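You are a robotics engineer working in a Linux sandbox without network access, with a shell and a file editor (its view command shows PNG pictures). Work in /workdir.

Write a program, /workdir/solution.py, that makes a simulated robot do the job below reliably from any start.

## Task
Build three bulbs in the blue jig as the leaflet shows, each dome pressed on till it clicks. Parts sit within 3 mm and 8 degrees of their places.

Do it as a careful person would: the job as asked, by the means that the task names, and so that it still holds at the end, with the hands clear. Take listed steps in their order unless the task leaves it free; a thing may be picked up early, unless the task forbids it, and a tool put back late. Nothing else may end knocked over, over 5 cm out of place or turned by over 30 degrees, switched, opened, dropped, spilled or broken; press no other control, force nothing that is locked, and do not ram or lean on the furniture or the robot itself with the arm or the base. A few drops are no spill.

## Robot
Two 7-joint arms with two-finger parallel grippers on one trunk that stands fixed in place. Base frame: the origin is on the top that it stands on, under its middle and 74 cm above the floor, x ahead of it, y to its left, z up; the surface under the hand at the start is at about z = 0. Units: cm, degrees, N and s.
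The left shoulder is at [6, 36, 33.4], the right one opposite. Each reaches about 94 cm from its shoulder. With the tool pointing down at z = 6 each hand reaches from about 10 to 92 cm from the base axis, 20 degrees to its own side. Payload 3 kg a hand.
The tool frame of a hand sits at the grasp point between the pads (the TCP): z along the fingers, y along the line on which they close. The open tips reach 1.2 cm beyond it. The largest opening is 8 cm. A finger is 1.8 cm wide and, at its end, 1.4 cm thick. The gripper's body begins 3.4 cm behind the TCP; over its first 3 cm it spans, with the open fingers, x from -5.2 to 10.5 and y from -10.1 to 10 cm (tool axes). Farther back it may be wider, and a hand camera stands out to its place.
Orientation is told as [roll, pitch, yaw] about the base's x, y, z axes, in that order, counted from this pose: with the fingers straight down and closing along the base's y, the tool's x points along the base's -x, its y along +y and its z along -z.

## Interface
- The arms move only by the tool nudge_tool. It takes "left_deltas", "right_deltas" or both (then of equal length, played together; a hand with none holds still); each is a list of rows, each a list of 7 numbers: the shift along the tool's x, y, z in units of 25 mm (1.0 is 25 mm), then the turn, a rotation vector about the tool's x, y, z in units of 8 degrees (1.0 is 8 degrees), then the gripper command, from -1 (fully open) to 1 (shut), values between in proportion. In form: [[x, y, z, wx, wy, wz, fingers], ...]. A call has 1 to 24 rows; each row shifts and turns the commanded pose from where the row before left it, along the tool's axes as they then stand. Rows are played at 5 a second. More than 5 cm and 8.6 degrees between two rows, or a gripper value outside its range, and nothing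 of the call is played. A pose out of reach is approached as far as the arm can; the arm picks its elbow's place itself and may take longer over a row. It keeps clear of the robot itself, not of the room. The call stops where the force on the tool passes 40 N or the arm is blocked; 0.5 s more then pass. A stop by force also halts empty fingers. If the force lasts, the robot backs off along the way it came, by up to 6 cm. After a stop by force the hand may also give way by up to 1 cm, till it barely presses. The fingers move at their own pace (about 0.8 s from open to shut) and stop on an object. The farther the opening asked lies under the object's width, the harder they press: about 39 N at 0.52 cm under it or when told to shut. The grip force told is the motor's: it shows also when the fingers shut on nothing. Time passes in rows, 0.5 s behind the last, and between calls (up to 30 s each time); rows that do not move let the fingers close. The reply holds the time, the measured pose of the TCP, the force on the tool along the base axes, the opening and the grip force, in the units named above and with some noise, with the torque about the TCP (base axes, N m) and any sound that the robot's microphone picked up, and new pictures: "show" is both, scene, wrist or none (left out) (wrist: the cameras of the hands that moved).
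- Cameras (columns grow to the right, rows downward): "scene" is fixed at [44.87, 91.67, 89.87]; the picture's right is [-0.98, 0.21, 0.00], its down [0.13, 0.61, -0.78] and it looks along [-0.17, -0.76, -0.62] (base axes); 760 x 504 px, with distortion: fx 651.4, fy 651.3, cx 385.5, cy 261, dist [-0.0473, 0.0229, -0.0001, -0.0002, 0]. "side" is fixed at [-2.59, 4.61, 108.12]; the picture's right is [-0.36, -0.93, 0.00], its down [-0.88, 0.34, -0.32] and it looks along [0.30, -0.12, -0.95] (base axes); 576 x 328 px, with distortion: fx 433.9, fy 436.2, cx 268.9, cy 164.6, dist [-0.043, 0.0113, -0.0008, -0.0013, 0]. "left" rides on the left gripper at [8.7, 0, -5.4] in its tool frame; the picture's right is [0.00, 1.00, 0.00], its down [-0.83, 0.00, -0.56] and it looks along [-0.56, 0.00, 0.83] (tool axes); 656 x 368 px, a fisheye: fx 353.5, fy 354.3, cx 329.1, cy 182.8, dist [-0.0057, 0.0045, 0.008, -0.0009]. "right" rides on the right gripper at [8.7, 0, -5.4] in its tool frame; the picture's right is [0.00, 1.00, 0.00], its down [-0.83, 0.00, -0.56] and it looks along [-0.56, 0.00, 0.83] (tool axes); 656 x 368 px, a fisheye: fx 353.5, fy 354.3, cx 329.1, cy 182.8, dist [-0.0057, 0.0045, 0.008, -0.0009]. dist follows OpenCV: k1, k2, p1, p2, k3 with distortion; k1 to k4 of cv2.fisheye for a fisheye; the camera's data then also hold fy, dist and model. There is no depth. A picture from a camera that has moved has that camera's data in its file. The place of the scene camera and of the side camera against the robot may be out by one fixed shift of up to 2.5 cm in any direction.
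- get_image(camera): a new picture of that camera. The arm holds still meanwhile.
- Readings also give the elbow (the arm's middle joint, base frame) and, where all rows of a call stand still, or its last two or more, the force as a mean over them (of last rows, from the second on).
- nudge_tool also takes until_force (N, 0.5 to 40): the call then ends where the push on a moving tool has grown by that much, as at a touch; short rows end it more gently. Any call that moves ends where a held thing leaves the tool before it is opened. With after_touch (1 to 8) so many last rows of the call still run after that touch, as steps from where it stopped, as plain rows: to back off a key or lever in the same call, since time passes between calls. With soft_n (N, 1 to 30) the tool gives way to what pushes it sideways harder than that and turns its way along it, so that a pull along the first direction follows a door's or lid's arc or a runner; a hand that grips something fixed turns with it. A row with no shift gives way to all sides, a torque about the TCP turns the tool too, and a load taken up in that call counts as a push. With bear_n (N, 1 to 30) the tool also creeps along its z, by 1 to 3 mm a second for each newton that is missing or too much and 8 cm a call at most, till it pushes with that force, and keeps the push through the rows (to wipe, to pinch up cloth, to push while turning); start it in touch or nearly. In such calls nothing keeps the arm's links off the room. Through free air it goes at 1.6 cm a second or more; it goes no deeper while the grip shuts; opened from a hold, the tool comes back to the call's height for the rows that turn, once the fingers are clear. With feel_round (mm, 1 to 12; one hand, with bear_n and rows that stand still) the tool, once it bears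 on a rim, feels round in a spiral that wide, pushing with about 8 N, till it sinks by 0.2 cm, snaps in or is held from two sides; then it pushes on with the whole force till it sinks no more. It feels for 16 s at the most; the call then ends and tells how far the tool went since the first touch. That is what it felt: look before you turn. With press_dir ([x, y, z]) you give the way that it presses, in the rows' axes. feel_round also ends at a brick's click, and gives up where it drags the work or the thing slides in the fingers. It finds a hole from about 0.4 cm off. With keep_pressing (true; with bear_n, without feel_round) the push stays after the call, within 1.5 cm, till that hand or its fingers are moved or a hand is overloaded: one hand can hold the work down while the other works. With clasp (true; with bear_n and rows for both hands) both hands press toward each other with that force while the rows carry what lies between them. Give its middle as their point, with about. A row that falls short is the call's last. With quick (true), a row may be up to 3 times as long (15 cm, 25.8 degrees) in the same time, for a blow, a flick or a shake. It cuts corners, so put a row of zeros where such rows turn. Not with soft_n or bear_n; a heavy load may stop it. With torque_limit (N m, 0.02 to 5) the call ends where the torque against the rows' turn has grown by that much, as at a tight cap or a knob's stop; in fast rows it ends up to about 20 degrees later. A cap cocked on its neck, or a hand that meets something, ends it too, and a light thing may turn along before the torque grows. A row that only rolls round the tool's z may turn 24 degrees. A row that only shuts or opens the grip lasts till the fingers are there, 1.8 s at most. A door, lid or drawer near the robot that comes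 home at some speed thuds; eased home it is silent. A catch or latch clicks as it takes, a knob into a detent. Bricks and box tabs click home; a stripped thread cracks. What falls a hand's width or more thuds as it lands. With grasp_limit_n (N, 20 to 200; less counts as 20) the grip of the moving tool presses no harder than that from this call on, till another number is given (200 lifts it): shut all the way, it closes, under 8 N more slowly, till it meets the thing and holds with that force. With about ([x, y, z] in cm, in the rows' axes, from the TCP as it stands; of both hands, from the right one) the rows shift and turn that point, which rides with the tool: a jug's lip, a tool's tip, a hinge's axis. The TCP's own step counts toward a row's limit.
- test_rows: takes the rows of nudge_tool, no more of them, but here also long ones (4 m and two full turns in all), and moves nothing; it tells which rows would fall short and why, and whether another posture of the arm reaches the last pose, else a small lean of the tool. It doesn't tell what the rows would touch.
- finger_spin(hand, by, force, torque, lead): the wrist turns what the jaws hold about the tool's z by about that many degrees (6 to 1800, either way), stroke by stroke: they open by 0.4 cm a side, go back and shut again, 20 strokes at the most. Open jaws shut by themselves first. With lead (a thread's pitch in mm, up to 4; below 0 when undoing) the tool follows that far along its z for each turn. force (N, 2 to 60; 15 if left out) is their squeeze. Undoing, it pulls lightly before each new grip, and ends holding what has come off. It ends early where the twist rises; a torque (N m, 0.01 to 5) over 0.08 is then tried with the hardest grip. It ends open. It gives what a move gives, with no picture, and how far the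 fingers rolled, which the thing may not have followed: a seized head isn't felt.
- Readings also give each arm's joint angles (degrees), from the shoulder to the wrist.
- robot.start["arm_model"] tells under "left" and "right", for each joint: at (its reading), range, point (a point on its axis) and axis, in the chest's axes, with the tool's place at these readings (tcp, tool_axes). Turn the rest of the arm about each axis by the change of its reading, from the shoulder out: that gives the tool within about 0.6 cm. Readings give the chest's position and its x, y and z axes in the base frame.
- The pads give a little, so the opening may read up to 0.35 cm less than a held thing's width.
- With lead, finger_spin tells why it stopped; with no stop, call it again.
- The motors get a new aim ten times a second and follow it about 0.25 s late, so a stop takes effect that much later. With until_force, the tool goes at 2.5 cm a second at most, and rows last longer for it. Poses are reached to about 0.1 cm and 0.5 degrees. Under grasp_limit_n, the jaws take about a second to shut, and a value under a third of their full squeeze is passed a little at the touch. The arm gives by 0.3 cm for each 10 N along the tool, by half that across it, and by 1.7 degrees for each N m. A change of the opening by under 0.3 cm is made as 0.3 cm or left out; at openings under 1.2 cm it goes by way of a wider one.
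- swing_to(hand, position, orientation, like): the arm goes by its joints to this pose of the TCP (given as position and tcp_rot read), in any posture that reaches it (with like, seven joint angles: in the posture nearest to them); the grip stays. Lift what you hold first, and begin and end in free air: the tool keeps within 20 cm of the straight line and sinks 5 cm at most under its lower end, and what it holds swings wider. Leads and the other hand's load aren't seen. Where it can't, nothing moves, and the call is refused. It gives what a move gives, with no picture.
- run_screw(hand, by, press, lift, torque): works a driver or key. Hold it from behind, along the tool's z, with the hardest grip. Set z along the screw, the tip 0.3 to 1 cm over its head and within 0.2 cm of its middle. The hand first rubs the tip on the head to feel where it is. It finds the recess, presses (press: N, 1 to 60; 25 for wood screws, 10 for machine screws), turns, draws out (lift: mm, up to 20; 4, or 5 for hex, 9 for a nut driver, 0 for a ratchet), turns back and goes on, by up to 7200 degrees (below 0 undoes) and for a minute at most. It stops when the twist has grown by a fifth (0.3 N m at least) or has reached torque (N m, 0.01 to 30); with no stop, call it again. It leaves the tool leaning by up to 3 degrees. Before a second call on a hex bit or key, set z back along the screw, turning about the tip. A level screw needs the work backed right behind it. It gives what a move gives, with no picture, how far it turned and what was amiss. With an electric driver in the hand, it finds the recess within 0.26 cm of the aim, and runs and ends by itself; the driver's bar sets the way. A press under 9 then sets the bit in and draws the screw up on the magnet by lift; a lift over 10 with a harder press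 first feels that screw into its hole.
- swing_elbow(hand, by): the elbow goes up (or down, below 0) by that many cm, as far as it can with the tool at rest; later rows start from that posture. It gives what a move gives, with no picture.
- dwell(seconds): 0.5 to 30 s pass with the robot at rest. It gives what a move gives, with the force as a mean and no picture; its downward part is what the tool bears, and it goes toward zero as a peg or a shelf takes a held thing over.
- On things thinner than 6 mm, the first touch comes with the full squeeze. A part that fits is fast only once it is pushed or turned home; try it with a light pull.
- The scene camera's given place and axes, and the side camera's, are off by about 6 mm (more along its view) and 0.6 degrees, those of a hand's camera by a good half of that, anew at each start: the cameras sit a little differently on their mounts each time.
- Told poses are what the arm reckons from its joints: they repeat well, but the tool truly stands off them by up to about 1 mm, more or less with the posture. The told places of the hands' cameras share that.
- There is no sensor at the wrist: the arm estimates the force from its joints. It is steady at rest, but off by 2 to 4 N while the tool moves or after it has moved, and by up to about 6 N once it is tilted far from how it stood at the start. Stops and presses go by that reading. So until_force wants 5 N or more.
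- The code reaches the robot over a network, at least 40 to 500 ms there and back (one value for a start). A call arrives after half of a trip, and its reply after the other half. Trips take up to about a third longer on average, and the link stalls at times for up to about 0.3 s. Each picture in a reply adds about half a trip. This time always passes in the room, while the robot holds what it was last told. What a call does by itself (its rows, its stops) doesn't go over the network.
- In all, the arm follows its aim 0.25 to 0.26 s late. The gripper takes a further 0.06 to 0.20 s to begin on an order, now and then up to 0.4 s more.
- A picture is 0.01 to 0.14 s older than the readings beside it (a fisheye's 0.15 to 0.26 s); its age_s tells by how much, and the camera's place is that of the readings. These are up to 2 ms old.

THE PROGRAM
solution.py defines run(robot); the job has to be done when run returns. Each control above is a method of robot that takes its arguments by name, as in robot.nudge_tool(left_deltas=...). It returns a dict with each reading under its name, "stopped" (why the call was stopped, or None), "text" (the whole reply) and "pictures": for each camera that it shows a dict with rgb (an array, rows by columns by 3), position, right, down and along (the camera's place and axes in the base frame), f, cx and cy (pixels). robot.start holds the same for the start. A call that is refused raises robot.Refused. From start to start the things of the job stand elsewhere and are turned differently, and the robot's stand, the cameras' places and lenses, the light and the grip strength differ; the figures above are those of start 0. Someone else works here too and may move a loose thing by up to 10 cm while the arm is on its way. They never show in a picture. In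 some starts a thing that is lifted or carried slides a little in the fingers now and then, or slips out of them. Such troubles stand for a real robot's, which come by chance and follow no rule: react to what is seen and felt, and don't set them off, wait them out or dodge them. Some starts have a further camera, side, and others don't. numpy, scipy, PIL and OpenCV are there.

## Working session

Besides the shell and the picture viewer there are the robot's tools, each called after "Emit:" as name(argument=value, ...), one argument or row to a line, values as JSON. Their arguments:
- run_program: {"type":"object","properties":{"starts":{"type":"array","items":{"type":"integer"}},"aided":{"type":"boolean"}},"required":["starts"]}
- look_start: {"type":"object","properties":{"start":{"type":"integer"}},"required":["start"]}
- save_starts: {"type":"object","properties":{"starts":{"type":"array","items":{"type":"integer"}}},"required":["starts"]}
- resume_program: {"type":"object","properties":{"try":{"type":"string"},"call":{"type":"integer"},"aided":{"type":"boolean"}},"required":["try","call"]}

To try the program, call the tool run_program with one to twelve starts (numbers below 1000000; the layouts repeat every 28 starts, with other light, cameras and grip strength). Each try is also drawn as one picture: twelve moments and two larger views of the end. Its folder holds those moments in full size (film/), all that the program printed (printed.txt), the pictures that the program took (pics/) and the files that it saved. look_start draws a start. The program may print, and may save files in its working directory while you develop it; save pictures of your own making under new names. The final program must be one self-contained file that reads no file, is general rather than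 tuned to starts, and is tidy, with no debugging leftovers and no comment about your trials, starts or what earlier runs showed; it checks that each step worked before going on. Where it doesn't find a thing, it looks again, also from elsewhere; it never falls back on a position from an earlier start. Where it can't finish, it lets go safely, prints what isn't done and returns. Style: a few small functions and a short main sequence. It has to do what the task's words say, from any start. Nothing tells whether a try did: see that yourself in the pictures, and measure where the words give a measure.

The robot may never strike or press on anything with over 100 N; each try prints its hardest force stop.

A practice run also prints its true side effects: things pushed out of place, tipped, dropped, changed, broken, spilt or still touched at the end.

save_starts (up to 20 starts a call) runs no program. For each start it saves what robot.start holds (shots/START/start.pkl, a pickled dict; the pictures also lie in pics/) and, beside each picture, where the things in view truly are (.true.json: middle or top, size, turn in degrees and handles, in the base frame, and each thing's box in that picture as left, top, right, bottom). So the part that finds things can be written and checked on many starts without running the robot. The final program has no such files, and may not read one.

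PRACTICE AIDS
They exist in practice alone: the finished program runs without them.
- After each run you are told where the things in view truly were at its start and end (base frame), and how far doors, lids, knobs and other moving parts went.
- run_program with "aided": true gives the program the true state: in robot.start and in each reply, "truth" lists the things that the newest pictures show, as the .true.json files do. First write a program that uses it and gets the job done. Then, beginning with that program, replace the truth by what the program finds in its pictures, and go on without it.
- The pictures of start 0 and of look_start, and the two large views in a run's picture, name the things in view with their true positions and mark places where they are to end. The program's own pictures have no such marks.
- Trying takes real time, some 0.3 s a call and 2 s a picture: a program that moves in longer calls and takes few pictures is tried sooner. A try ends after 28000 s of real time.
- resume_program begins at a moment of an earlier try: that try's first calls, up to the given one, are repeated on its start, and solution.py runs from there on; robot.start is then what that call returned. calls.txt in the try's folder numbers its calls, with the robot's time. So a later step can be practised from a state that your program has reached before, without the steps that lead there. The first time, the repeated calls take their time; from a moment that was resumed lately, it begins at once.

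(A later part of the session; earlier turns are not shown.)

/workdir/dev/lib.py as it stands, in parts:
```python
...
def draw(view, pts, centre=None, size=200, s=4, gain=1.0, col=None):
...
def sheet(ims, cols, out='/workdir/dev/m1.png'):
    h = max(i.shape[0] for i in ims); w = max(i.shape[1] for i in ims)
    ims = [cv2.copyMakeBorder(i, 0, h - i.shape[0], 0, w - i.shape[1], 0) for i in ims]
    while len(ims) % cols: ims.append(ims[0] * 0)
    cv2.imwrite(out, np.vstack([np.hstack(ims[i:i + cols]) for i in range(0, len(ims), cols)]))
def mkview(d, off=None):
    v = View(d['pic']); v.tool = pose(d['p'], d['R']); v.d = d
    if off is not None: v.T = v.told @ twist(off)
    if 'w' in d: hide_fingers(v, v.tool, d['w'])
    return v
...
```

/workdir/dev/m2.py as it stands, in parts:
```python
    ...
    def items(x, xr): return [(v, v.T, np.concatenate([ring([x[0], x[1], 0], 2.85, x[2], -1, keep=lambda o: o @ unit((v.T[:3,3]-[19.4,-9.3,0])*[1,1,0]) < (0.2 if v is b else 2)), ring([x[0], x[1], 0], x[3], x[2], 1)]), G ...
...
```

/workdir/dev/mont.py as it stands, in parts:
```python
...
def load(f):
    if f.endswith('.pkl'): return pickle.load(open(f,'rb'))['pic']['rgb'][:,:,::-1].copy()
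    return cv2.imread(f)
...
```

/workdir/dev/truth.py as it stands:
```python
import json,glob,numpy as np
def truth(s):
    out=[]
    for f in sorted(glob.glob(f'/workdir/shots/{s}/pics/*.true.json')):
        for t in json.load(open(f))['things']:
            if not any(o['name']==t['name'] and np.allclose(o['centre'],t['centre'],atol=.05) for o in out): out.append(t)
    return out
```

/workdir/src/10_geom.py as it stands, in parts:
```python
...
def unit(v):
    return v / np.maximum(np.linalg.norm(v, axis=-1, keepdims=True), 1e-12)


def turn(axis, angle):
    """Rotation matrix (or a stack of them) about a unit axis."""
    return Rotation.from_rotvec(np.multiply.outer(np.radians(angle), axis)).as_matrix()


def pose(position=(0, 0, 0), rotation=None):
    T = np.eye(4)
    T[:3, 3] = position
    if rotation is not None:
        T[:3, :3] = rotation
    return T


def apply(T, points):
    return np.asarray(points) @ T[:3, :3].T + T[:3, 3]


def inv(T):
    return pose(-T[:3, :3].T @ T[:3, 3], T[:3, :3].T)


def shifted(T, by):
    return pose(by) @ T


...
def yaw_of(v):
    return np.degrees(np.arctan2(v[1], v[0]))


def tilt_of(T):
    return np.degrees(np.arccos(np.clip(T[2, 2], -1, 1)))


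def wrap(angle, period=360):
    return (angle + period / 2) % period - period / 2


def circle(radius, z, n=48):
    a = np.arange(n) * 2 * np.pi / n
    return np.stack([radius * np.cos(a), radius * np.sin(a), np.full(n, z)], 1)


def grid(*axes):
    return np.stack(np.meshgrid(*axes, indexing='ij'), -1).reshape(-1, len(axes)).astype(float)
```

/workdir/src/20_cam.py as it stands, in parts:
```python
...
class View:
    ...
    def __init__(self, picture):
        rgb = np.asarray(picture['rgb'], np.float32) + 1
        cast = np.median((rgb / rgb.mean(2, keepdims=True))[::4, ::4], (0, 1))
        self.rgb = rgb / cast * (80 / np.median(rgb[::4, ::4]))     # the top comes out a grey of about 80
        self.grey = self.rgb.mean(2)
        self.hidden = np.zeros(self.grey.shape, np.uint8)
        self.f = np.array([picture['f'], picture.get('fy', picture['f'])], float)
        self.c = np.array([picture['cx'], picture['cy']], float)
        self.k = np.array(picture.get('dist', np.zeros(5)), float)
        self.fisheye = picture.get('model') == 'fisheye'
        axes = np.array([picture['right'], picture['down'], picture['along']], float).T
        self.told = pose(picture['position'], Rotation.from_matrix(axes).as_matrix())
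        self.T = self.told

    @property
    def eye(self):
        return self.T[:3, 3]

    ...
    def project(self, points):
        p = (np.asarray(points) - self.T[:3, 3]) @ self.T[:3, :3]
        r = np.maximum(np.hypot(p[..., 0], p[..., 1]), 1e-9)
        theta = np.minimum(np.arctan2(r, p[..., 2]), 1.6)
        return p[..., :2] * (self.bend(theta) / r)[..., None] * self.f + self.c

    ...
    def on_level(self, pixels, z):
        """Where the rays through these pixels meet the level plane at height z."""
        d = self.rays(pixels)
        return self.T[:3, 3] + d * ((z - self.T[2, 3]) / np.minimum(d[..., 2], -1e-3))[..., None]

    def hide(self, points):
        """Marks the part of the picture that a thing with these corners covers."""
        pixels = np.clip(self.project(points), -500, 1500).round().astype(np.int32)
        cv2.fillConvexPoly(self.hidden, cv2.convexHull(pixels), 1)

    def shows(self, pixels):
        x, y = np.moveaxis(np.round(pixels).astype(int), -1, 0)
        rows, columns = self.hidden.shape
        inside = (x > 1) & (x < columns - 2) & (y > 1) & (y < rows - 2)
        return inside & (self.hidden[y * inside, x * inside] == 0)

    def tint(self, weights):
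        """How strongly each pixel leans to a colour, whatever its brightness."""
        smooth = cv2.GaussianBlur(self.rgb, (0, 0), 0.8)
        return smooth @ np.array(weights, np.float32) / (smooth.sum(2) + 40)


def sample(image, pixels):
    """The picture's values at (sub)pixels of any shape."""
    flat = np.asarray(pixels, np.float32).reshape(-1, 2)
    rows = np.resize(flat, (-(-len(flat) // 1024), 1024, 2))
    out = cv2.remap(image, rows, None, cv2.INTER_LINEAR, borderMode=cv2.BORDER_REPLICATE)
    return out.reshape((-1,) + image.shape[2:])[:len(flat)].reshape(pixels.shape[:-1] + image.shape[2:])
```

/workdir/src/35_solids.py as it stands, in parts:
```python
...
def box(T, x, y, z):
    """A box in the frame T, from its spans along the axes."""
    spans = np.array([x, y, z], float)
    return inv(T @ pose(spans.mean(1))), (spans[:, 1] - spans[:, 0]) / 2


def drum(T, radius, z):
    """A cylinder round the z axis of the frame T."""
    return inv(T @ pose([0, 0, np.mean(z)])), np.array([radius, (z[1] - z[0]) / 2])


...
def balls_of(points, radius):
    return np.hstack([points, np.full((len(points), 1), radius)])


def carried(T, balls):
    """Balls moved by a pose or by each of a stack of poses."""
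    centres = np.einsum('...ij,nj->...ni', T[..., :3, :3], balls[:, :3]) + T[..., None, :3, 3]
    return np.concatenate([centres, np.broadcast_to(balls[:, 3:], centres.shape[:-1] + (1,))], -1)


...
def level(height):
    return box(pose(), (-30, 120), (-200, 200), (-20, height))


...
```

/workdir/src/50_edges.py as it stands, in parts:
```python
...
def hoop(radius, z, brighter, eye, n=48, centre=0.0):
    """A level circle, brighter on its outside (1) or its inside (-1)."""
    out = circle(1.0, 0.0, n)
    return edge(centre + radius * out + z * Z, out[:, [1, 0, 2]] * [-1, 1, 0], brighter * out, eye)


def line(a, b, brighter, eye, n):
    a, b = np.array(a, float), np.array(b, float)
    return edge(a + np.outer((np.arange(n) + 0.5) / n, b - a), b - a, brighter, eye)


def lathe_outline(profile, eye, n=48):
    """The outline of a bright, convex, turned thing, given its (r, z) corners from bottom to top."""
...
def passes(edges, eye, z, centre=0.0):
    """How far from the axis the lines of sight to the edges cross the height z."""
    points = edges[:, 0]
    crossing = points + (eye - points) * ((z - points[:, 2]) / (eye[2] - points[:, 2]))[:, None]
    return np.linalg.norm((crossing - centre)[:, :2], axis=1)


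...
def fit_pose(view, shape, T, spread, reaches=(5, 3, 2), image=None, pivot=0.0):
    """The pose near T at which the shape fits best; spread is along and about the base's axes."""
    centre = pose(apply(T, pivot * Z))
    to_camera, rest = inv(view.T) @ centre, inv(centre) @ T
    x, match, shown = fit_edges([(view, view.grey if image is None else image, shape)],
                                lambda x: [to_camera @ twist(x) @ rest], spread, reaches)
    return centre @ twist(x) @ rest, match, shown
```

View /workdir/dev/m1.png

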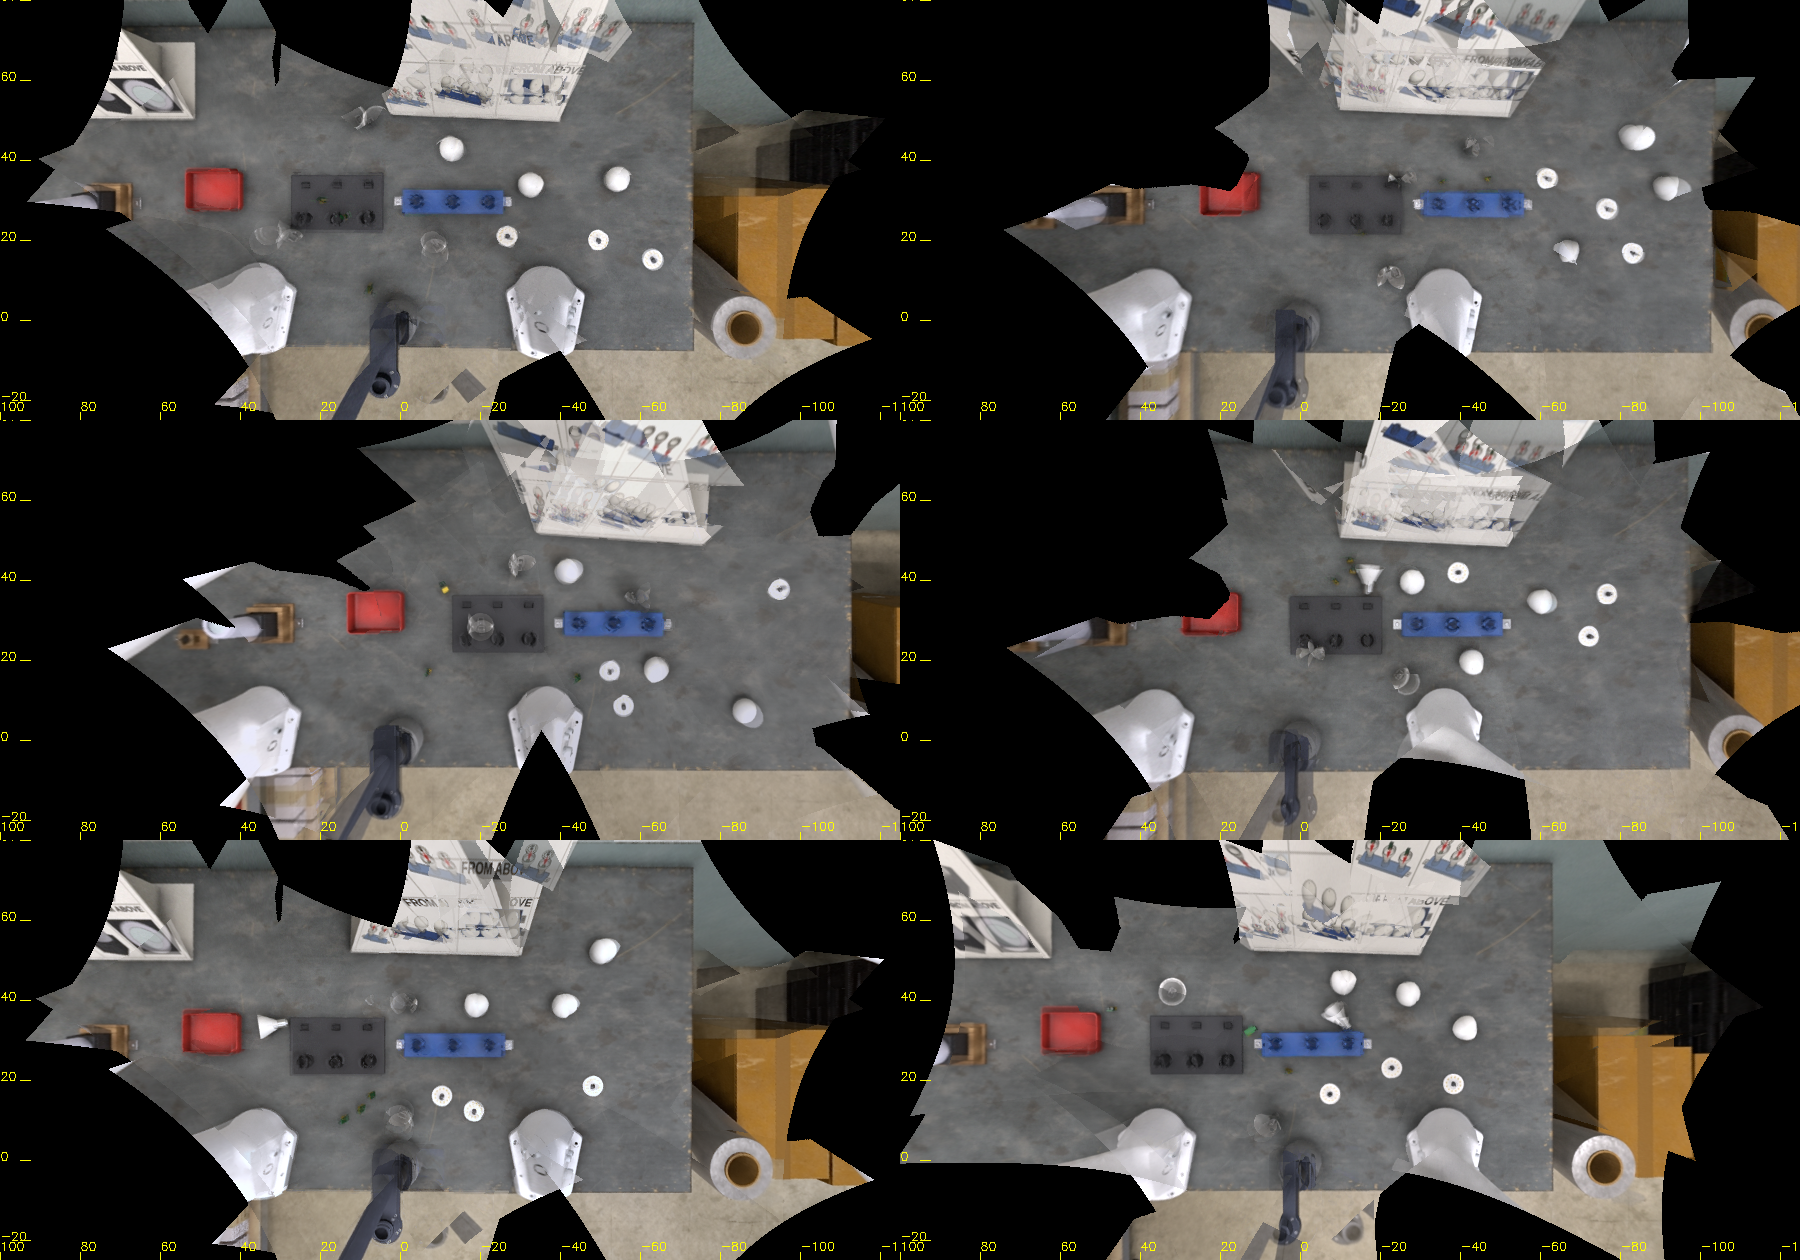

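```bash
cd /workdir && python3 - <<'EOF'
p='src/20_cam.py'; s=open(p).read()
s=s.replace('''        cast = np.median((rgb / rgb.mean(2, keepdims=True))[::4, ::4], (0, 1))
        self.rgb = rgb / cast * (80 / np.median(rgb[::4, ::4]))     # the top comes out a grey of about 80
''','''        some = rgb[::4, ::4].reshape(-1, 3)
        colourful = np.ptp(some, axis=1) / some.mean(1)
        greys = some[colourful < max(0.35, np.percentile(colourful, 20))]
        cast = np.median(greys / greys.mean(1, keepdims=True), 0)
        self.rgb = rgb / cast * (80 / np.percentile(greys.mean(1), 45))     # the top comes out a grey of about 80
''')
s=s.replace('''    def shows(self, pixels):''','''    def hide_balls(self, balls):
        offsets = balls[:, :3] - self.eye
        for ball, offset in zip(balls, offsets):
            if offset @ self.T[:3, 2] > ball[3]:
                across = unit(np.cross(offset, self.T[:3, 0]))
                self.hide(ball[:3] + circle(ball[3], 0, 12) @ [across, np.cross(unit(offset), across), Z])

    def scale(self, point):
        """Pixels for each cm at the point."""
        return self.f[0] / np.linalg.norm(point - self.eye)

    def patch(self, image, point, size, fineness):
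        """A square of the picture round the point, size cm wide, and what takes points to its pixels."""
        zoom, middle, n = fineness / self.scale(point), self.project(point), int(size * fineness)
        if zoom < 0.8:
            image = cv2.GaussianBlur(image, (0, 0), 0.4 / zoom)
        pixels = middle + (grid(range(n), range(n))[:, ::-1].reshape(n, n, 2) - n // 2) / zoom
        return sample(image, pixels), pixels, lambda points: (self.project(points) - middle) * zoom + n // 2

    def shows(self, pixels):''')
s=s.replace('''        self.T = self.told
''','''        self.T = self.told
        self.blue, self.green, self.yellow, self.red = (self.tint(weights) for weights in (
            (-0.7, -0.3, 1), (-0.8, 1, -0.2), (0.9, 0.1, -1), (1, -0.8, -0.2)))
''')
open(p,'w').write(s)
EOF
cat > src/55_shapes.py <<'EOF'
# ---------------------------------------------------------------- what the things look like

PITCH = 8.8             # between the jig's sockets
JIG_TOP = 1.15

BODY_PROFILE = np.array([(0, 2.4), (1.18, 2.4), (2.85, 5.7), (2.85, 6.8), (0, 6.8)])
PLATE_PROFILE = np.array([(0, 0), (2.53, 0), (2.53, 0.15), (0, 0.15)])
KNOB_PROFILE = np.array([(0, 0.15), (0.6, 0.15), (0.6, 1.4), (0, 1.4)])
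DOME_PROFILE = np.array([(0, 0), (2.55, 0)] + [(2.95 * np.cos(a), 1.15 + 2.95 * np.sin(a))
                                               for a in np.radians(np.linspace(-12, 90, 18))])


def body_edges(eye):
    outline = lathe_outline(BODY_PROFILE, eye)
    return np.concatenate([outline, hoop(2.68, 6.8, 1, eye, 36)]) if eye[2] > 9.5 else outline


def plate_edges(eye):
    disc = lathe_outline(PLATE_PROFILE, eye)
    if eye[2] < 0:
        return disc
    return np.concatenate([disc[passes(disc, eye, 1.4) > 0.7], lathe_outline(KNOB_PROFILE, eye, 24) * [[1], [-1]]])


def dome_edges(eye):
    return lathe_outline(DOME_PROFILE, eye)


def jig_outline(eye):
    """The long sides of the jig's plate, and its ends beside the clamps; blue counts as bright."""
    edges = []
    for side in (1, -1):
        z = JIG_TOP if eye[1] * side < 2.97 else 0.0
        edges.append(line([-12.45, side * 2.97, z], [12.45, side * 2.97, z], -side * Y, eye, 40))
        z = JIG_TOP if eye[0] * side < 12.45 else 0.0
        edges += [line([side * 12.45, y * 1.5, z], [side * 12.45, y * 2.9, z], -side * X, eye, 4) for y in (1, -1)]
    edges = np.concatenate(edges)
    return edges[np.min([passes(edges, eye, z, i * PITCH * X) for i in (-1, 0, 1) for z in (2, 3.1)], 0) > 2]


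def jig_rings(eye):
    """The near outer and the far inner edges of the sockets' lit tops."""
    edges = []
    for centre in np.outer([-1, 0, 1], PITCH * X):
        out = circle(1.0, 0.0, 40)
        toward, unslotted = out @ unit((eye - centre) * [1, 1, 0]), np.abs(out[:, 1]) > 0.4
        edges += [hoop(1.8, 3.1, -1, eye, 40, centre)[unslotted & (toward > 0.3)],
                  hoop(1.13, 2.88, 1, eye, 40, centre)[unslotted & (toward < -0.3)]]
    return np.concatenate(edges)


def driver_blocks(eye):
    """The driver's convex pieces from back to front, each with how green and how yellow it is."""
    board = [(grid([-0.8, 0.8], [-0.45, -0.29], [0, 3]), (1, 0))]
    coil = [(grid([-0.73, 0.73], [-0.29, 0.45], [0.1, 1.2]), (0, 1))]
    caps = [(np.vstack([circle(0.37, z, 12) + [x, 0.08, 0] for z in (1.7, 2.95)]), (0.3, 0)) for x in (-0.4, 0.4)]
    pieces = coil + caps if eye[2] > 1.5 else caps + coil
    return board + pieces if eye[1] > -0.29 else pieces + board


class Kind:
    """A kind of part. Its frame has its origin in the middle of its foot and z up along its axis."""

    def __init__(self, name, edges, middle, width, solids, balls, rests):
        self.name, self.edges, self.solids, self.balls = name, edges, solids, np.vstack(balls)
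        self.middle = middle * Z
        self.width = width          # between the fingers
        self.rests = rests          # the poses in which it can lie on a level top, each with the yaws that differ


def lying(axis, angle, pivot, height, roll=0):
    """A part's pose when it is tipped over about the point at pivot on its axis, which comes to lie at height."""
    return pose(height * Z, turn(axis, angle) @ turn(Z, roll)) @ pose(-pivot * Z)


BODY = Kind('body', body_edges, 5.0, 5.7,
            lambda T: [drum(T, 1.4, (0, 2.8)), drum(T, 2.1, (2.8, 4.2)), drum(T, 2.85, (4.2, 6.8))],
            [[0, 0, 1.2, 1.2], [0, 0, 3.4, 1.6], balls_of(circle(1.9, 5.85, 10), 0.95)],
            [(pose(), [0]), (lying(Y, 72.5, 5.0, 2.5), range(0, 360, 20))])
DRIVER = Kind('driver', None, 1.5, 0.9,
              lambda T: [box(T, (-0.8, 0.8), (-0.45, 0.45), (0, 3))],
              [balls_of(grid([-0.4, 0.4], [0], [0.45, 1.5, 2.55]), 0.45)],
              [(T, range(0, 360, 15)) for T in [pose()] + [lying(Y, 90, 1.5, height, roll) for roll, height in (
                  (0, 0.8), (90, 0.45), (180, 0.8), (270, 0.45))]])
PLATE = Kind('plate', plate_edges, 0.15, 1.2,
             lambda T: [drum(T, 2.55, (0, 0.15)), drum(T, 0.6, (0, 1.4))],
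             [balls_of(circle(2.2, 0.35, 16), 0.35), [0, 0, 0.7, 0.7]],
             [(pose(), [0])])
DOME = Kind('dome', dome_edges, 1.15, 5.9,
            lambda T: [drum(T, 2.95, (0, 2.7)), drum(T, 2.5, (2.7, 4.1))],
            [balls_of(circle(1.8, 1.15, 10), 1.15), [0, 0, 2.1, 2.0]],
            [(pose(), [0])])
KINDS = [BODY, DRIVER, PLATE, DOME]


class Part:
    def __init__(self, kind, T, match=1.0, distance=0.0):
        self.kind, self.T = kind, T
        self.match, self.distance = match, distance     # how well it fitted its picture, and from how far
        self.aligned = kind is not BODY                 # whether its turn about its axis is known, if that matters

    @property
    def middle(self):
        return apply(self.T, self.kind.middle)

    @property
    def upright(self):
        return tilt_of(self.T) < 20

    @property
    def solids(self):
        return self.kind.solids(self.T)

    @property
    def hull(self):
        balls = carried(self.T, self.kind.balls)
        return (balls[:, None, :3] + balls[:, None, 3:] * unit(grid(*[[-1, 0, 1]] * 3))).reshape(-1, 3)
EOF
cat > src/60_find.py <<'EOF'
# ---------------------------------------------------------------- finding things

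MAP_X, MAP_Y = np.arange(-10, 80, 0.5), np.arange(-120, 110, 0.5)


def ramp(image, low, high):
    return np.clip((image - low) / (high - low), 0, 1).astype(np.float32)


def whiteness(view):
    return ramp(view.grey, 105, 135) * ramp(np.abs(view.blue), 0.08, 0.05)


def mosaic(views, feature, z):
    """A map of the feature on the level z, NaN where no picture shows it."""
    cells = grid(MAP_X, MAP_Y, [z]).reshape(len(MAP_X), len(MAP_Y), 3)
    total, weight = 0.0, 0.0
    for view in views:
        pixels = view.project(cells)
        steep = view.shows(pixels) * (np.maximum(unit(view.eye - cells)[..., 2] - 0.45, 0)) ** 2
        total, weight = total + steep * sample(feature(view), pixels), weight + steep
    return np.where(weight > 0, total / np.maximum(weight, 1e-9), np.nan)


def find_oblong(inside, around, half, yaws, allowed=True, open_back=False):
    """The pose of the oblong that best has the one map within it and the other round it, and its score up to 1."""
    n = int(2 * np.hypot(*half)) + 6
    cells = grid(*[np.arange(-n, n + 1) / 2] * 2, [0]).reshape(2 * n + 1, -1, 3)
    best = -np.inf, None
    for yaw in yaws:
        local = cells @ turn(Z, yaw)
        out = (np.abs(local[..., :2]) - half).max(-1)
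        kernels = ramp(out, 0.25, -0.25), ramp(out, -0.25, 0.25) * (out < 2) * (not open_back or local[..., 1] < 0)
        score = allowed * np.prod([cv2.filter2D(np.nan_to_num(values).astype(np.float32), -1, kernel / kernel.sum())
                                   for values, kernel in zip((inside, around), kernels)], 0)
        i, j = np.unravel_index(score.argmax(), score.shape)
        if score[i, j] > best[0]:
            best = score[i, j], pose([MAP_X[i], MAP_Y[j], 0], turn(Z, yaw))
    return best[::-1]


def stood(rest, kind, point, yaw, floor):
    """The pose of a part that rests on the floor with its middle over the point."""
    T = pose([0, 0, floor], turn(Z, yaw)) @ rest
    return shifted(T, (point - apply(T, kind.middle)) * [1, 1, 0])


def on_sight(view, pixel, rest, kind, floor):
    """Where the middle of a resting part is when it is seen at the pixel, and the height of what it rests on."""
    height = apply(rest, kind.middle)[2]
    z = floor(view.on_level(pixel, height + 0.3))
    return view.on_level(pixel, height + z), z


def guess_white_parts(view, pixel, floor):
    """The likeliest pose near the pixel for each way in which a white part can rest, the best first."""
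    patch, pixels, to_patch = view.patch(view.grey, view.on_level(pixel, 2.0), 17, 8)
    slopes = np.stack([cv2.Sobel(patch, cv2.CV_32F, *order) / 8 for order in ((1, 0), (0, 1))], -1)
    strength = np.linalg.norm(slopes, axis=-1)
    agreement = [ramp(unit(slopes) @ direction[:2], 0.8, 0.95) * ramp(strength, 2, 10) for direction in circle(1, 0, 16)]
    agreement = np.stack([np.where(view.shows(pixels), cv2.dilate(a, np.ones((3, 3))), 0.35) for a in agreement])
    n = len(patch)
    shifts = grid(*[range(-24, 25, 2)] * 2).astype(int)
    guesses = []
    for kind in (BODY, PLATE, DOME):
        for rest, yaws in kind.rests:
            point, z = on_sight(view, pixel, rest, kind, floor)
            tries = []
            for yaw in yaws:
                T = stood(rest, kind, point, yaw, z)
                edges = kind.edges(apply(inv(T), view.eye))[::2]
                spots, beside = (to_patch(apply(T, edges[:, 0] + d * edges[:, 1])) for d in (0, 0.05))
                x, y = np.clip(spots.round().astype(int)[:, None] + shifts, 0, n - 1).T
                scores = agreement[np.round(yaw_of((beside - spots).T) / 22.5).astype(int) % 16, y, x].mean(1)
                tries.append((scores.max(), yaw, pixels[tuple(n // 2 + shifts[scores.argmax(), ::-1])]))
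            score, yaw, where = max(tries, key=lambda t: t[0])
            point, z = on_sight(view, where, rest, kind, floor)
            guesses.append((score, kind, stood(rest, kind, point, yaw, z)))
    return sorted(guesses, key=lambda guess: -guess[0])


def fit_white_part(view, kind, T, lift=0.05, tilt=0.01):
    """The part as it fits the picture near T, or None."""
    upright = tilt_of(T) < 20
    spread = [1, 1, lift, tilt, tilt, 0.01] if upright else [1, 1, max(lift, 0.1), max(tilt, 1), max(tilt, 1), 15]
    far = view.scale(T[:3, 3]) * 0.45
    T, match, shown = fit_pose(view, kind.edges, T, spread, (max(far, 3), max(far / 2, 2.5), 2), pivot=kind.middle[2])
    part = Part(kind, T, match * min(shown + 0.2, 1), np.linalg.norm(T[:3, 3] - view.eye))
    return part if shown > 0.5 and match > 0.5 else None


def find_white_parts(view, allowed, floor):
    """Explains the white in the picture by parts, the largest patch first."""
    left = whiteness(view) * allowed
    scale = view.f[0] / view.eye[2]
    parts = []
    for _ in range(20):
        density = cv2.blur(left, (int(2 * scale),) * 2)
        if density.max() < 0.06:
            break
        pixel = np.array(cv2.minMaxLoc(density)[3], float)
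        guesses = guess_white_parts(view, pixel, floor)
        fits = [fit_white_part(view, kind, T) for score, kind, T in guesses if score > max(0.4, guesses[0][0] - 0.2)]
        fits = [p for p in fits if p and looks_right(view, p)
                and all(np.linalg.norm(p.middle - other.middle) > 3.5 for other in parts)]
        if fits:
            parts.append(max(fits, key=lambda p: p.match))
            outline = cv2.convexHull(view.project(parts[-1].hull).round().astype(np.int32))
            cv2.fillConvexPoly(left, outline, 0)
            cv2.polylines(left, [outline], True, 0, int(0.8 * scale))
        cv2.circle(left, pixel.astype(int), int((1 if fits else 2) * scale), 0, -1)
    return parts


def looks_right(view, part):
    """A dome is white all over, a plate has a dark knob, and a standing body is darker inside than on its rim."""
    def grey(radius, z):
        return np.median(sample(view.grey, view.project(apply(part.T, circle(radius, z, 24)))))

    if part.kind is DOME:
        return min(grey(0.4, 1.15), grey(1.3, 1.15), grey(2, 1.15)) > 105
    if part.kind is PLATE:
        return grey(2.2, 0.15) > max(105, 1.2 * grey(0.3, 1.0))
    return grey(2.77, 6.8) > 1.05 * grey(1.8, 6.8) if part.upright else grey(0.6, 4) > 100


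def pocket_turn(view, T):
    """How far the pocket in a body at T is turned from its x axis, and how clearly it shows."""
    def frame(grow):
        long, short = 0.95 + grow, 0.6 + grow
        return np.vstack([grid(np.linspace(-0.8, 0.8, 12), [-short, short], [3.7]),
                          grid([-long, long], np.linspace(-0.45, 0.45, 7), [3.7])])

    yaws = np.arange(-90, 90, 2.0)
    shifts = grid(*[np.linspace(-0.18, 0.18, 7)] * 2, [0])
    points = np.einsum('yij,gnj->ygni', turn(Z, yaws), np.array([frame(grow) for grow in (0, -0.2, 0.2)]))
    grey = sample(np.log(view.grey), view.project(apply(T, points[:, None] + shifts[:, None, None])))
    ridge = np.clip(grey[:, :, 0] - grey[:, :, 1:].mean(2), -0.1, 0.15).mean(-1).max(1)
    best = ridge.argmax()
    return yaws[best], ridge[best] - ridge[np.abs(wrap(yaws - yaws[best], 180)) > 25].max()


def match_driver(view, poses, reach, fineness):
    """Draws the driver at each pose and slides it over the picture: the best score, pose and pixel of its middle."""
    point = apply(poses[0], DRIVER.middle)
    colours = np.dstack([ramp(view.green, 0, 0.16), ramp(view.yellow, 0, 0.3)])
    patch, pixels, to_patch = view.patch(colours, point, 4.4 + 2 * reach, fineness)
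    shown = view.shows(pixels).astype(np.float32)
    patch *= shown[..., None]
    rim = int(reach * fineness)
    n = len(patch) - 2 * rim
    blur = 0.9 * fineness / view.scale(point) + 0.3
    best = 0.0, None, None
    for T in poses:
        drawing = np.zeros((3 * n, 3 * n, 2), np.float32)
        for corners, colour in driver_blocks(apply(inv(T), view.eye)):
            outline = cv2.convexHull(np.round((3 * (to_patch(apply(T, corners)) - rim) + 1) * 16).astype(np.int32))
            cv2.fillConvexPoly(drawing, outline, colour, shift=4)
        drawing = cv2.GaussianBlur(cv2.resize(drawing, (n, n), interpolation=cv2.INTER_AREA), (0, 0), blur)
        size = (cv2.matchTemplate(shown, (drawing ** 2).sum(2), cv2.TM_CCORR)
                * cv2.matchTemplate((patch ** 2).sum(2), np.ones((n, n), np.float32), cv2.TM_CCORR))
        scores = cv2.matchTemplate(patch, drawing, cv2.TM_CCORR) / np.sqrt(np.maximum(size, 1))
        scores = cv2.resize(scores, None, fx=5, fy=5, interpolation=cv2.INTER_CUBIC)
        _, score, _, spot = cv2.minMaxLoc(scores)
        if score > best[0]:
            shift = ((np.array(spot) - 2) / 5 - rim) * view.scale(point) / fineness
            best = score, T, view.project(apply(T, DRIVER.middle)) + shift
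    return best


def fit_driver(view, T, turns=range(-12, 13, 3)):
    """The driver as it fits the picture near T, on the same level."""
    for yaws in (turns, (-2, -1, 0, 1, 2)):
        centre = pose(apply(T, DRIVER.middle))
        poses = [centre @ pose(rotation=turn(Z, yaw)) @ inv(centre) @ T for yaw in yaws]
        match, T, pixel = match_driver(view, poses, 0.6, min(2 * view.scale(centre[:3, 3]), 22))
        if T is None:
            return None
        T = shifted(T, view.on_level(pixel, centre[2, 3]) - centre[:3, 3])
    return Part(DRIVER, T, match, np.linalg.norm(T[:3, 3] - view.eye))


def find_drivers(view, allowed, floor):
    """Explains the green and yellow in the picture by drivers."""
    left = np.maximum(ramp(view.green, 0.03, 0.07), ramp(view.yellow, 0.1, 0.2) * ramp(view.red, 0.2, 0.12)) * allowed
    scale = view.f[0] / view.eye[2]
    parts = []
    for _ in range(8):
        density = cv2.GaussianBlur(left, (0, 0), 0.6 * scale)
        if density.max() < 0.08:
            break
        pixel = np.array(cv2.minMaxLoc(density)[3], float)
        fits = []
        for rest, yaws in DRIVER.rests:
            point, z = on_sight(view, pixel, rest, DRIVER, floor)
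            match, T, where = match_driver(view, [stood(rest, DRIVER, point, yaw, z) for yaw in yaws], 1.3, 9)
            if T is not None:
                point, z = on_sight(view, where, rest, DRIVER, floor)
                fits.append((match, stood(rest, DRIVER, point, yaw_of((T @ inv(rest))[:3, 0]), z)))
        fits = [fit_driver(view, T) for match, T in fits if match > max(fit[0] for fit in fits) - 0.06]
        part = max(filter(None, fits), key=lambda p: p.match, default=None)
        if part and part.match > 0.6 and all(np.linalg.norm(part.middle - other.middle) > 1 for other in parts):
            parts.append(part)
            outline = cv2.convexHull(view.project(part.hull).round().astype(np.int32))
            cv2.fillConvexPoly(left, outline, 0)
            cv2.polylines(left, [outline], True, 0, int(0.6 * scale))
        cv2.circle(left, pixel.astype(int), int(scale), 0, -1)
    return parts
EOF
cat > dev/t_fixed.py <<'EOF'
exec(open('/workdir/dev/lib.py').read()); exec(open('/workdir/dev/truth.py').read())
for s in (28,34,39,41,45,51):
    vs=[mkview(d) for d in pickle.load(open(f'runs/011_start{s}/shots.pkl','rb'))]
    t0=time.time()
    def bare(v): return ramp(np.abs(v.grey-80),45,25)*ramp(np.abs(v.blue),.08,.04)
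    for use in (vs[:1],vs):
        b=mosaic(use,lambda v:ramp(v.blue,.08,.16),JIG_TOP); top=mosaic(use,bare,0.5)
        J,sc=find_oblong(b,top,(12.45,2.97),range(-180,0,5)); print(s,'jig',J[:2,3],yaw_of(J[:3,0]),round(sc,2))
    dark=mosaic(vs,lambda v:ramp(v.grey,85,55),.6)
    T,sc=find_oblong(dark*top,(1-dark)*top,(11.4,7.15),range(-180,0,3)); print('  tray',T[:2,3]-J[:2,3],yaw_of(T[:3,0]),round(sc,2))
    red=mosaic(vs,lambda v:ramp(v.red,.12,.25),2)
    T,sc=find_oblong(red,top,(6.5,5),range(-180,0,6)); print('  red',T[:2,3]-J[:2,3],yaw_of(T[:3,0]),round(sc,2))
    w=mosaic(vs,whiteness,0.3)
    T,sc=find_oblong(w,1-w,(21,1.2),np.arange(-120,-60,1.5),open_back=True); 
    t=[t for t in truth(s%28) if t['name']=='leaflet'][0]
    print('  leaflet',apply(T,[0,9.65-1.2,0])[:2],yaw_of(T[:3,0]),round(sc,2),t['centre'],t['yaw'],'%.1fs'%(time.time()-t0))
EOF
python3 dev/t_fixed.py
```

```text
28 jig [ 30. -13.] -89.99999999999999 0.71
28 jig [ 30. -13.] -89.99999999999999 0.71
  tray [-0.5 28.5] -89.99999999999999 0.45
  red [ 2.5 59. ] -96.00000000000001 0.68
  leaflet [ 60.44 -18.94] -92.99999999999999 0.86 [59.6, -18.6, 13.3] -92.0 2.1s
34 jig [ 29.  -43.5] -89.99999999999999 0.73
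34 jig [ 29. -43.] -89.99999999999999 0.73
  tray [-1. 34.] -177.0 0.39
  red [ 1.5 57.5] -66.0 0.44
  leaflet [ 61.44 -30.94] -92.99999999999999 0.88 [61.1, -30.9, 13.3] -92.0 2.0s
39 jig [ 29.5 -53.5] -89.99999999999999 0.72
39 jig [ 29. -53.] -89.99999999999999 0.72
  tray [ 0.  28.5] -89.99999999999999 0.36
  red [ 3.  58.5] -84.0 0.68
  leaflet [ 59.92 -55.16] -94.5 0.84 [60.1, 33.0, 13.3] -90.0 2.0s
41 jig [ 29. -38.] -89.99999999999999 0.72
41 jig [ 29. -38.] -89.99999999999999 0.74
  tray [ 0. 29.] -92.99999999999999 0.38
  red [ 1. 56.] -53.99999999999999 0.38
  leaflet [ 59.44 -30.94] -92.99999999999999 0.86 [59.3, -31.5, 13.3] -93.0 2.0s
45 jig [ 29.  -13.5] -89.99999999999999 0.72
45 jig [ 29.  -13.5] -89.99999999999999 0.74
  tray [-0.5 29. ] -89.99999999999999 0.46
  red [ 3.  59.5] -89.99999999999999 0.63
  leaflet [61.45 -9.22] -91.5 0.88 [61.5, -8.7, 13.3] -91.0 2.1s
51 jig [29.  -6.5] -89.99999999999999 0.59
51 jig [29. -3.] -89.99999999999999 0.71
  tray [ 0.  29.5] -89.99999999999999 0.44
  red [ 3. 59.] -89.99999999999999 0.64
  leaflet [61.95 -8.72] -91.5 0.86 [61.5, -9.2, 13.3] -92.0 1.9s
```

```bash
cd /workdir && python3 - <<'EOF'
p='src/60_find.py'; s=open(p).read()
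s=s.replace('''        score = allowed * np.prod([cv2.filter2D(np.nan_to_num(values).astype(np.float32), -1, kernel / kernel.sum())
                                   for values, kernel in zip((inside, around), kernels)], 0)''','''        score = allowed * sum(cv2.filter2D(np.nan_to_num(values, nan=0.3).astype(np.float32), -1, kernel / kernel.sum())
                              for values, kernel in zip((inside, around), kernels)) - 1''')
open(p,'w').write(s)
p='dev/t_fixed.py'; s=open(p).read()
s=s.replace("dark=mosaic(vs,lambda v:ramp(v.grey,85,55),.6)","dark=mosaic(vs,lambda v:ramp(v.grey,95,45)*ramp(np.abs(v.blue),.08,.04),.6)").replace("dark*top,(1-dark)*top","dark,(1-dark)*top")
open(p,'w').write(s)
EOF
python3 dev/t_fixed.py | grep -v red
cat > dev/t_find.py <<'EOF'
exec(open('/workdir/dev/lib.py').read()); exec(open('/workdir/dev/truth.py').read())
NAME={'bulb body':BODY,'bulb driver':DRIVER,'diode plate':PLATE,'opal dome':DOME}
JY={28:-13,34:-43,39:-53,41:-38,45:-13.5,51:-3}
bad=[]; errs={k.name:[] for k in KINDS}; tt=[]
for s in JY:
    tr=[t for t in truth(s%28) if t['name'] in NAME]; lf=[t for t in truth(s%28) if t['name']=='leaflet' and abs(t['centre'][1]-JY[s])<40]
    def floor(p): return 0.6 if abs(p[0]-29)<7.15 and abs(p[1]-JY[s]-29)<11.4 else 0.0
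    for i,d in enumerate(pickle.load(open(f'runs/011_start{s}/shots.pkl','rb'))):
        v=mkview(d); H,W=v.grey.shape
        for y in (36,-36): v.hide(np.vstack([circle(7,0)+[6,y,0],circle(6,30)+[6,y,0],grid([-9.4,6],[y-9.5,y+9.5],[0,2])]))
        Lf=pose([lf[0]['centre'][0],lf[0]['centre'][1],0],turn(Z,lf[0]['yaw'])) if lf else pose([60,-55.2,0],turn(Z,-94.5))
        v.hide(apply(Lf,np.vstack([grid([-21.5,21.5],[-10,10],[0]),grid([-21.5,21.5],[10],[27])])))
        G=v.on_level(grid(range(H),range(W))[:,::-1].reshape(H,W,2),2.0)
        allowed=(G[...,0]>-5)&(G[...,0]<57)&(np.abs(G[...,1]-JY[s])<59)&(v.hidden==0)&(np.linalg.norm(G-v.eye,axis=-1)<1.6*v.eye[2])
        t0=time.time(); ps=find_white_parts(v,allowed,floor); t1=time.time(); ps+=find_drivers(v,allowed,floor); tt.append((t1-t0,time.time()-t1))
        used=set()
        for t in tr:
            k=NAME[t['name']]; c=np.array(t['centre']); px=v.project(c)
            vis=v.shows(v.project(c+circle(k.width/2+.3,0,12))).all() and allowed[int(px[1]),int(px[0])]
            m=[p for p in ps if p.kind is k and np.linalg.norm(apply(p.T,Z*t['size'][2]/2)-c)<1.5]
            if m:
                p=m[0]; used.add(id(p)); e=apply(p.T,Z*t['size'][2]/2)-c; ye=0
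                if k is DRIVER and t['tilt']==0: ye=wrap(yaw_of(p.T[:3,0])-t['yaw'])
                if k is BODY and t['tilt']==0 and np.hypot(*(v.eye-c)[:2])<.4*v.eye[2]:
                    a,q=pocket_turn(v,p.T); print('   pocket',round(wrap(a+yaw_of(p.T[:3,0])-t['yaw'],180)),round(q,3),round(p.distance))
                errs[k.name].append([*e,ye,tilt_of(p.T)-t['tilt'],p.match])
                if abs(tilt_of(p.T)-t['tilt'])>10 or abs(ye)>25: print(s,i,'WRONG',t['name'],t['centre'],t['tilt'],round(tilt_of(p.T)),round(ye),round(p.match,2)); bad.append(draw(v,[],centre=c,size=80,s=3))
            elif vis: print(s,i,'MISSED',t['name'],t['centre'],t['tilt'],round(np.linalg.norm(c-v.eye))); bad.append(draw(v,[],centre=c,size=80,s=3))
        for p in ps:
            if id(p) not in used: print(s,i,'FALSE',p.kind.name,p.middle,round(p.match,2)); bad.append(draw(v,[p.hull[::5]],centre=p.middle,size=80,s=3))
for k,e in errs.items(): e=np.array(e); print(k,len(e),'mean',e.mean(0),'sd',e.std(0),'min match',e[:,-1].min())
print(np.mean(tt,0),np.max(tt,0))
if bad: sheet(bad[:32],8)
EOF
python3 dev/t_find.py
```

```text
28 jig [ 30. -13.] -89.99999999999999 0.69
28 jig [ 30. -13.] -89.99999999999999 0.69
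  tray [-0.5 28.5] -89.99999999999999 0.37
  leaflet [ 60.44 -18.94] -92.99999999999999 0.85 [59.6, -18.6, 13.3] -92.0 2.1s
34 jig [ 29.  -43.5] -89.99999999999999 0.72
34 jig [ 29. -43.] -89.99999999999999 0.72
  tray [-0.5 29.5] -92.99999999999999 0.29
  leaflet [ 61.44 -30.94] -92.99999999999999 0.87 [61.1, -30.9, 13.3] -92.0 2.0s
39 jig [ 29.5 -53.5] -89.99999999999999 0.7
39 jig [ 29. -53.] -89.99999999999999 0.7
  tray [ 0.  28.5] -89.99999999999999 0.28
  leaflet [ 59.92 -55.16] -94.5 0.83 [60.1, 33.0, 13.3] -90.0 2.0s
41 jig [ 29. -38.] -89.99999999999999 0.71
41 jig [ 29. -38.] -89.99999999999999 0.73
  tray [ 0. 29.] -92.99999999999999 0.28
  leaflet [ 59.44 -30.94] -92.99999999999999 0.85 [59.3, -31.5, 13.3] -93.0 2.1s
45 jig [ 29.  -13.5] -89.99999999999999 0.7
45 jig [ 29.  -13.5] -89.99999999999999 0.72
  tray [-0.5 29. ] -89.99999999999999 0.36
  leaflet [61.45 -9.22] -91.5 0.88 [61.5, -8.7, 13.3] -91.0 2.2s
51 jig [29.  -5.5] -89.99999999999999 0.58
51 jig [29. -3.] -89.99999999999999 0.7
  tray [ 0. 29.] -89.99999999999999 0.36
  leaflet [61.95 -8.72] -91.5 0.86 [61.5, -9.2, 13.3] -92.0 1.9s
   pocket -3 0.066 57
28 0 FALSE body [30.51  1.26  2.48] 0.61
28 0 FALSE body [12.32 32.77  2.5 ] 0.53
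28 0 FALSE driver [ 22.8  -72.99   0.8 ] 0.72
28 1 FALSE driver [ 31.04 -12.19   1.5 ] 0.65
28 1 FALSE driver [28.06 -5.97  1.5 ] 0.67
   pocket 1 0.006 42
28 3 FALSE body [ 42.33 -13.09   2.5 ] 0.49
28 4 FALSE body [ 35.56 -52.81   2.5 ] 0.57
   pocket 0 0.029 42
   pocket -3 0.076 45
28 6 FALSE body [ 33.84 -31.66   2.5 ] 0.79
   pocket 0 0.046 55
   pocket 3 0.025 58
34 3 FALSE body [ 28.54 -28.1    2.46] 0.53
34 3 FALSE body [ 37.86 -20.96   2.48] 0.62
   pocket -4 0.026 42
   pocket -5 0.039 45
34 5 FALSE body [ 37.52 -28.09   2.48] 0.56
   pocket 0 0.059 57
   pocket 4 0.023 54
39 0 FALSE body [ 29.54 -40.48   2.49] 0.54
39 1 FALSE driver [  19.88 -113.49    0.45] 0.69
39 1 FALSE driver [  19.2  -112.98    1.5 ] 0.65
39 1 FALSE driver [  16.53 -113.98    0.45] 0.62
39 1 FALSE driver [   9.98 -115.18    0.8 ] 0.62
   pocket -3 0.064 43
   pocket 2 0.046 43
   pocket 0 0.062 44
   pocket 0 0.062 43
39 6 FALSE body [ 29.75 -40.41   2.51] 0.55
   pocket -2 0.033 57
41 0 WRONG bulb driver [45.1, -12.5, 1.5] 0 90 14 0.87
   pocket 1 0.035 57
41 0 MISSED bulb driver [42.4, -13.1, 1.5] 0 55
41 0 FALSE driver [ 41.15 -13.34   0.45] 0.73
41 1 FALSE driver [ 19.75 -98.13   0.8 ] 0.68
   pocket 0 0.061 44
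41 3 FALSE body [ 28.63 -23.23   2.47] 0.66
41 4 MISSED bulb driver [42.4, -13.1, 1.5] 0 47
41 4 FALSE body [ 29.9  -23.25   2.47] 0.58
41 4 FALSE driver [ 44.18 -12.2    0.8 ] 0.73
41 5 WRONG bulb driver [45.1, -12.5, 1.5] 0 90 -21 0.87
   pocket -1 0.06 42
41 5 MISSED bulb driver [42.4, -13.1, 1.5] 0 49
41 5 FALSE body [ 41.07 -38.35   2.5 ] 0.51
41 5 FALSE driver [ 41.09 -12.79   0.45] 0.81
   pocket 1 0.049 58
45 0 FALSE body [28.88  0.89  2.48] 0.66
45 0 FALSE driver [ 22.98 -73.6    0.8 ] 0.71
45 1 MISSED bulb body [38.8, -2.3, 3.4] 0 64
45 1 FALSE body [39.48  0.69  2.51] 0.91
45 1 FALSE driver [ 19.75 -73.     0.8 ] 0.63
   pocket 1 0.085 44
45 3 FALSE body [29.37  0.98  2.46] 0.58
45 3 FALSE body [40.73 -1.74  2.5 ] 0.58
   pocket 3 0.095 43
45 4 FALSE body [29.68  1.03  2.46] 0.57
45 6 WRONG bulb driver [10.9, 14.1, 1.5] 0 0 -170 0.96
45 6 MISSED bulb driver [13.4, 10.0, 1.5] 0 50
45 6 FALSE driver [12.12  9.75  0.45] 0.92
51 1 FALSE driver [27.55  8.65  0.8 ] 0.68
51 1 FALSE driver [30.91 -1.22  1.5 ] 0.64
51 1 FALSE driver [27.63 -3.    0.45] 0.6
51 1 FALSE driver [30.93 -5.96  0.45] 0.64
51 1 FALSE driver [27.04  1.87  0.45] 0.64
51 2 WRONG bulb driver [22.7, 3.0, 1.5] 0 0 -27 0.97
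51 2 FALSE body [ 29.38 -16.     2.48] 0.54
51 2 FALSE driver [27.09  1.94  1.5 ] 0.66
51 2 FALSE driver [29.88  6.84  1.5 ] 0.67
   pocket -2 0.085 44
51 3 FALSE body [28.78 11.64  2.46] 0.67
51 5 FALSE driver [27.13  0.21  0.45] 0.76
   pocket 3 0.049 42
51 6 FALSE driver [30.52  6.64  0.45] 0.7
body 70 mean [-0.05 -0.15 -0.02  0.   -0.02  0.85] sd [0.34 0.33 0.07 0.   0.32 0.11] min match 0.5555555555555556
driver 71 mean [-0.02 -0.17 -0.06 -3.69  2.54  0.94] sd [ 0.38  0.37  0.21 21.22 14.89  0.05] min match 0.7736284732818604
plate 69 mean [-0.08 -0.14 -0.    0.    0.    0.98] sd [0.32 0.34 0.   0.   0.   0.06] min match 0.7384615384615385
dome 74 mean [-0.05 -0.26 -0.05  0.    0.    1.  ] sd [0.34 0.37 0.   0.   0.   0.02] min match 0.8666666666666667
[0.37 0.74] [0.86 1.89]
```

```bash
cd /workdir && python3 - <<'EOF'
p='src/20_cam.py'; s=open(p).read()
s=s.replace('''        self.blue, self.green, self.yellow, self.red = (self.tint(weights) for weights in (
            (-0.7, -0.3, 1), (-0.8, 1, -0.2), (0.9, 0.1, -1), (1, -0.8, -0.2)))
''','')
s=s.replace('''        self.grey = self.rgb.mean(2)
''','''        self.grey = self.rgb.mean(2)
        smooth = cv2.GaussianBlur(self.rgb, (0, 0), 0.8)
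        r, g, b = np.moveaxis(smooth / (smooth.sum(2, keepdims=True) + 40), 2, 0)
        self.blue, self.green = b - 0.7 * r - 0.3 * g, g - np.maximum(r, b)
        self.yellow, self.red = np.minimum(r, g) - b, r - np.maximum(g, b)
''')
i=s.index("    def tint(self"); j=s.index("def sample(")
s=s[:i].rstrip()+"\n\n\n"+s[j:]
open(p,'w').write(s)
p='src/60_find.py'; s=open(p).read()
s=s.replace("ramp(view.green, 0, 0.16), ramp(view.yellow, 0, 0.3)","ramp(view.green, 0, 0.14), ramp(view.yellow, 0.02, 0.24)")
s=s.replace("ramp(view.green, 0.03, 0.07), ramp(view.yellow, 0.1, 0.2) * ramp(view.red, 0.2, 0.12)","ramp(view.green, 0.025, 0.06), ramp(view.yellow, 0.08, 0.16) * ramp(view.red, 0.2, 0.14)")
s=s.replace('''        size = (cv2.matchTemplate(shown, (drawing ** 2).sum(2), cv2.TM_CCORR)
                * cv2.matchTemplate((patch ** 2).sum(2), np.ones((n, n), np.float32), cv2.TM_CCORR))''','''        near = cv2.dilate(ramp(drawing.max(2), 0.05, 0.1), np.ones((int(fineness) | 1,) * 2))
        size = (cv2.matchTemplate(shown, (drawing ** 2).sum(2), cv2.TM_CCORR)
                * cv2.matchTemplate((patch ** 2).sum(2), near, cv2.TM_CCORR))''')
s=s.replace("part.match > 0.6 and all(np.linalg.norm(part.middle - other.middle) > 1 ","part.match > 0.8 and all(np.linalg.norm(part.middle - other.middle) > 1 ")
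s=s.replace('''    def grey(radius, z):
        return np.median(sample(view.grey, view.project(apply(part.T, circle(radius, z, 24)))))
''','''    def grey(radius, z, share=50):
        return np.percentile(sample(view.grey, view.project(apply(part.T, circle(radius, z, 24)))), share)
''')
s=s.replace('''    return grey(2.77, 6.8) > 1.05 * grey(1.8, 6.8) if part.upright else grey(0.6, 4) > 100''','''    if part.upright:
        return grey(2.77, 6.8) > 1.05 * grey(1.8, 6.8)
    return part.match > 0.65 and min(grey(0.8, 3, 20), grey(1.3, 4, 20), grey(1.8, 5, 50)) > 95''')
open(p,'w').write(s)
EOF
python3 dev/t_find.py | grep -v pocket
```

```text
28 5 MISSED bulb driver [25.8, 13.8, 2.1] 0 42
28 6 FALSE body [ 33.84 -31.66   2.5 ] 0.79
39 1 FALSE driver [  19.3  -113.09    1.5 ] 0.8
39 2 MISSED bulb driver [15.7, -44.1, 1.5] 0 65
39 2 FALSE driver [ 16.11 -45.58   1.5 ] 0.97
41 4 MISSED bulb driver [42.4, -13.1, 1.5] 0 47
41 5 WRONG bulb driver [45.1, -12.5, 1.5] 0 90 -25 0.92
41 5 WRONG bulb driver [42.4, -13.1, 1.5] 0 90 -29 0.87
45 1 MISSED bulb body [38.8, -2.3, 3.4] 0 64
45 1 FALSE body [39.48  0.69  2.51] 0.91
45 6 WRONG bulb driver [10.9, 14.1, 1.5] 0 0 -172 0.97
45 6 MISSED bulb driver [13.4, 10.0, 1.5] 0 50
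45 6 FALSE driver [12.11  9.78  0.45] 0.9
51 2 WRONG bulb driver [22.7, 3.0, 1.5] 0 0 -32 0.95
51 6 MISSED bulb body [35.3, -10.0, 2.0] 73 59
body 69 mean [-0.05 -0.15 -0.02  0.   -0.01  0.85] sd [0.35 0.33 0.07 0.   0.31 0.11] min match 0.5555555555555556
driver 71 mean [-0.03 -0.16 -0.06 -4.2   2.54  0.94] sd [ 0.38  0.34  0.21 21.86 14.89  0.04] min match 0.8262336254119873
plate 69 mean [-0.08 -0.14 -0.    0.    0.    0.98] sd [0.32 0.34 0.   0.   0.   0.06] min match 0.7384615384615385
dome 74 mean [-0.05 -0.26 -0.05  0.    0.    1.  ] sd [0.34 0.37 0.   0.   0.   0.02] min match 0.8666666666666667
[0.37 0.63] [0.89 2.03]
```

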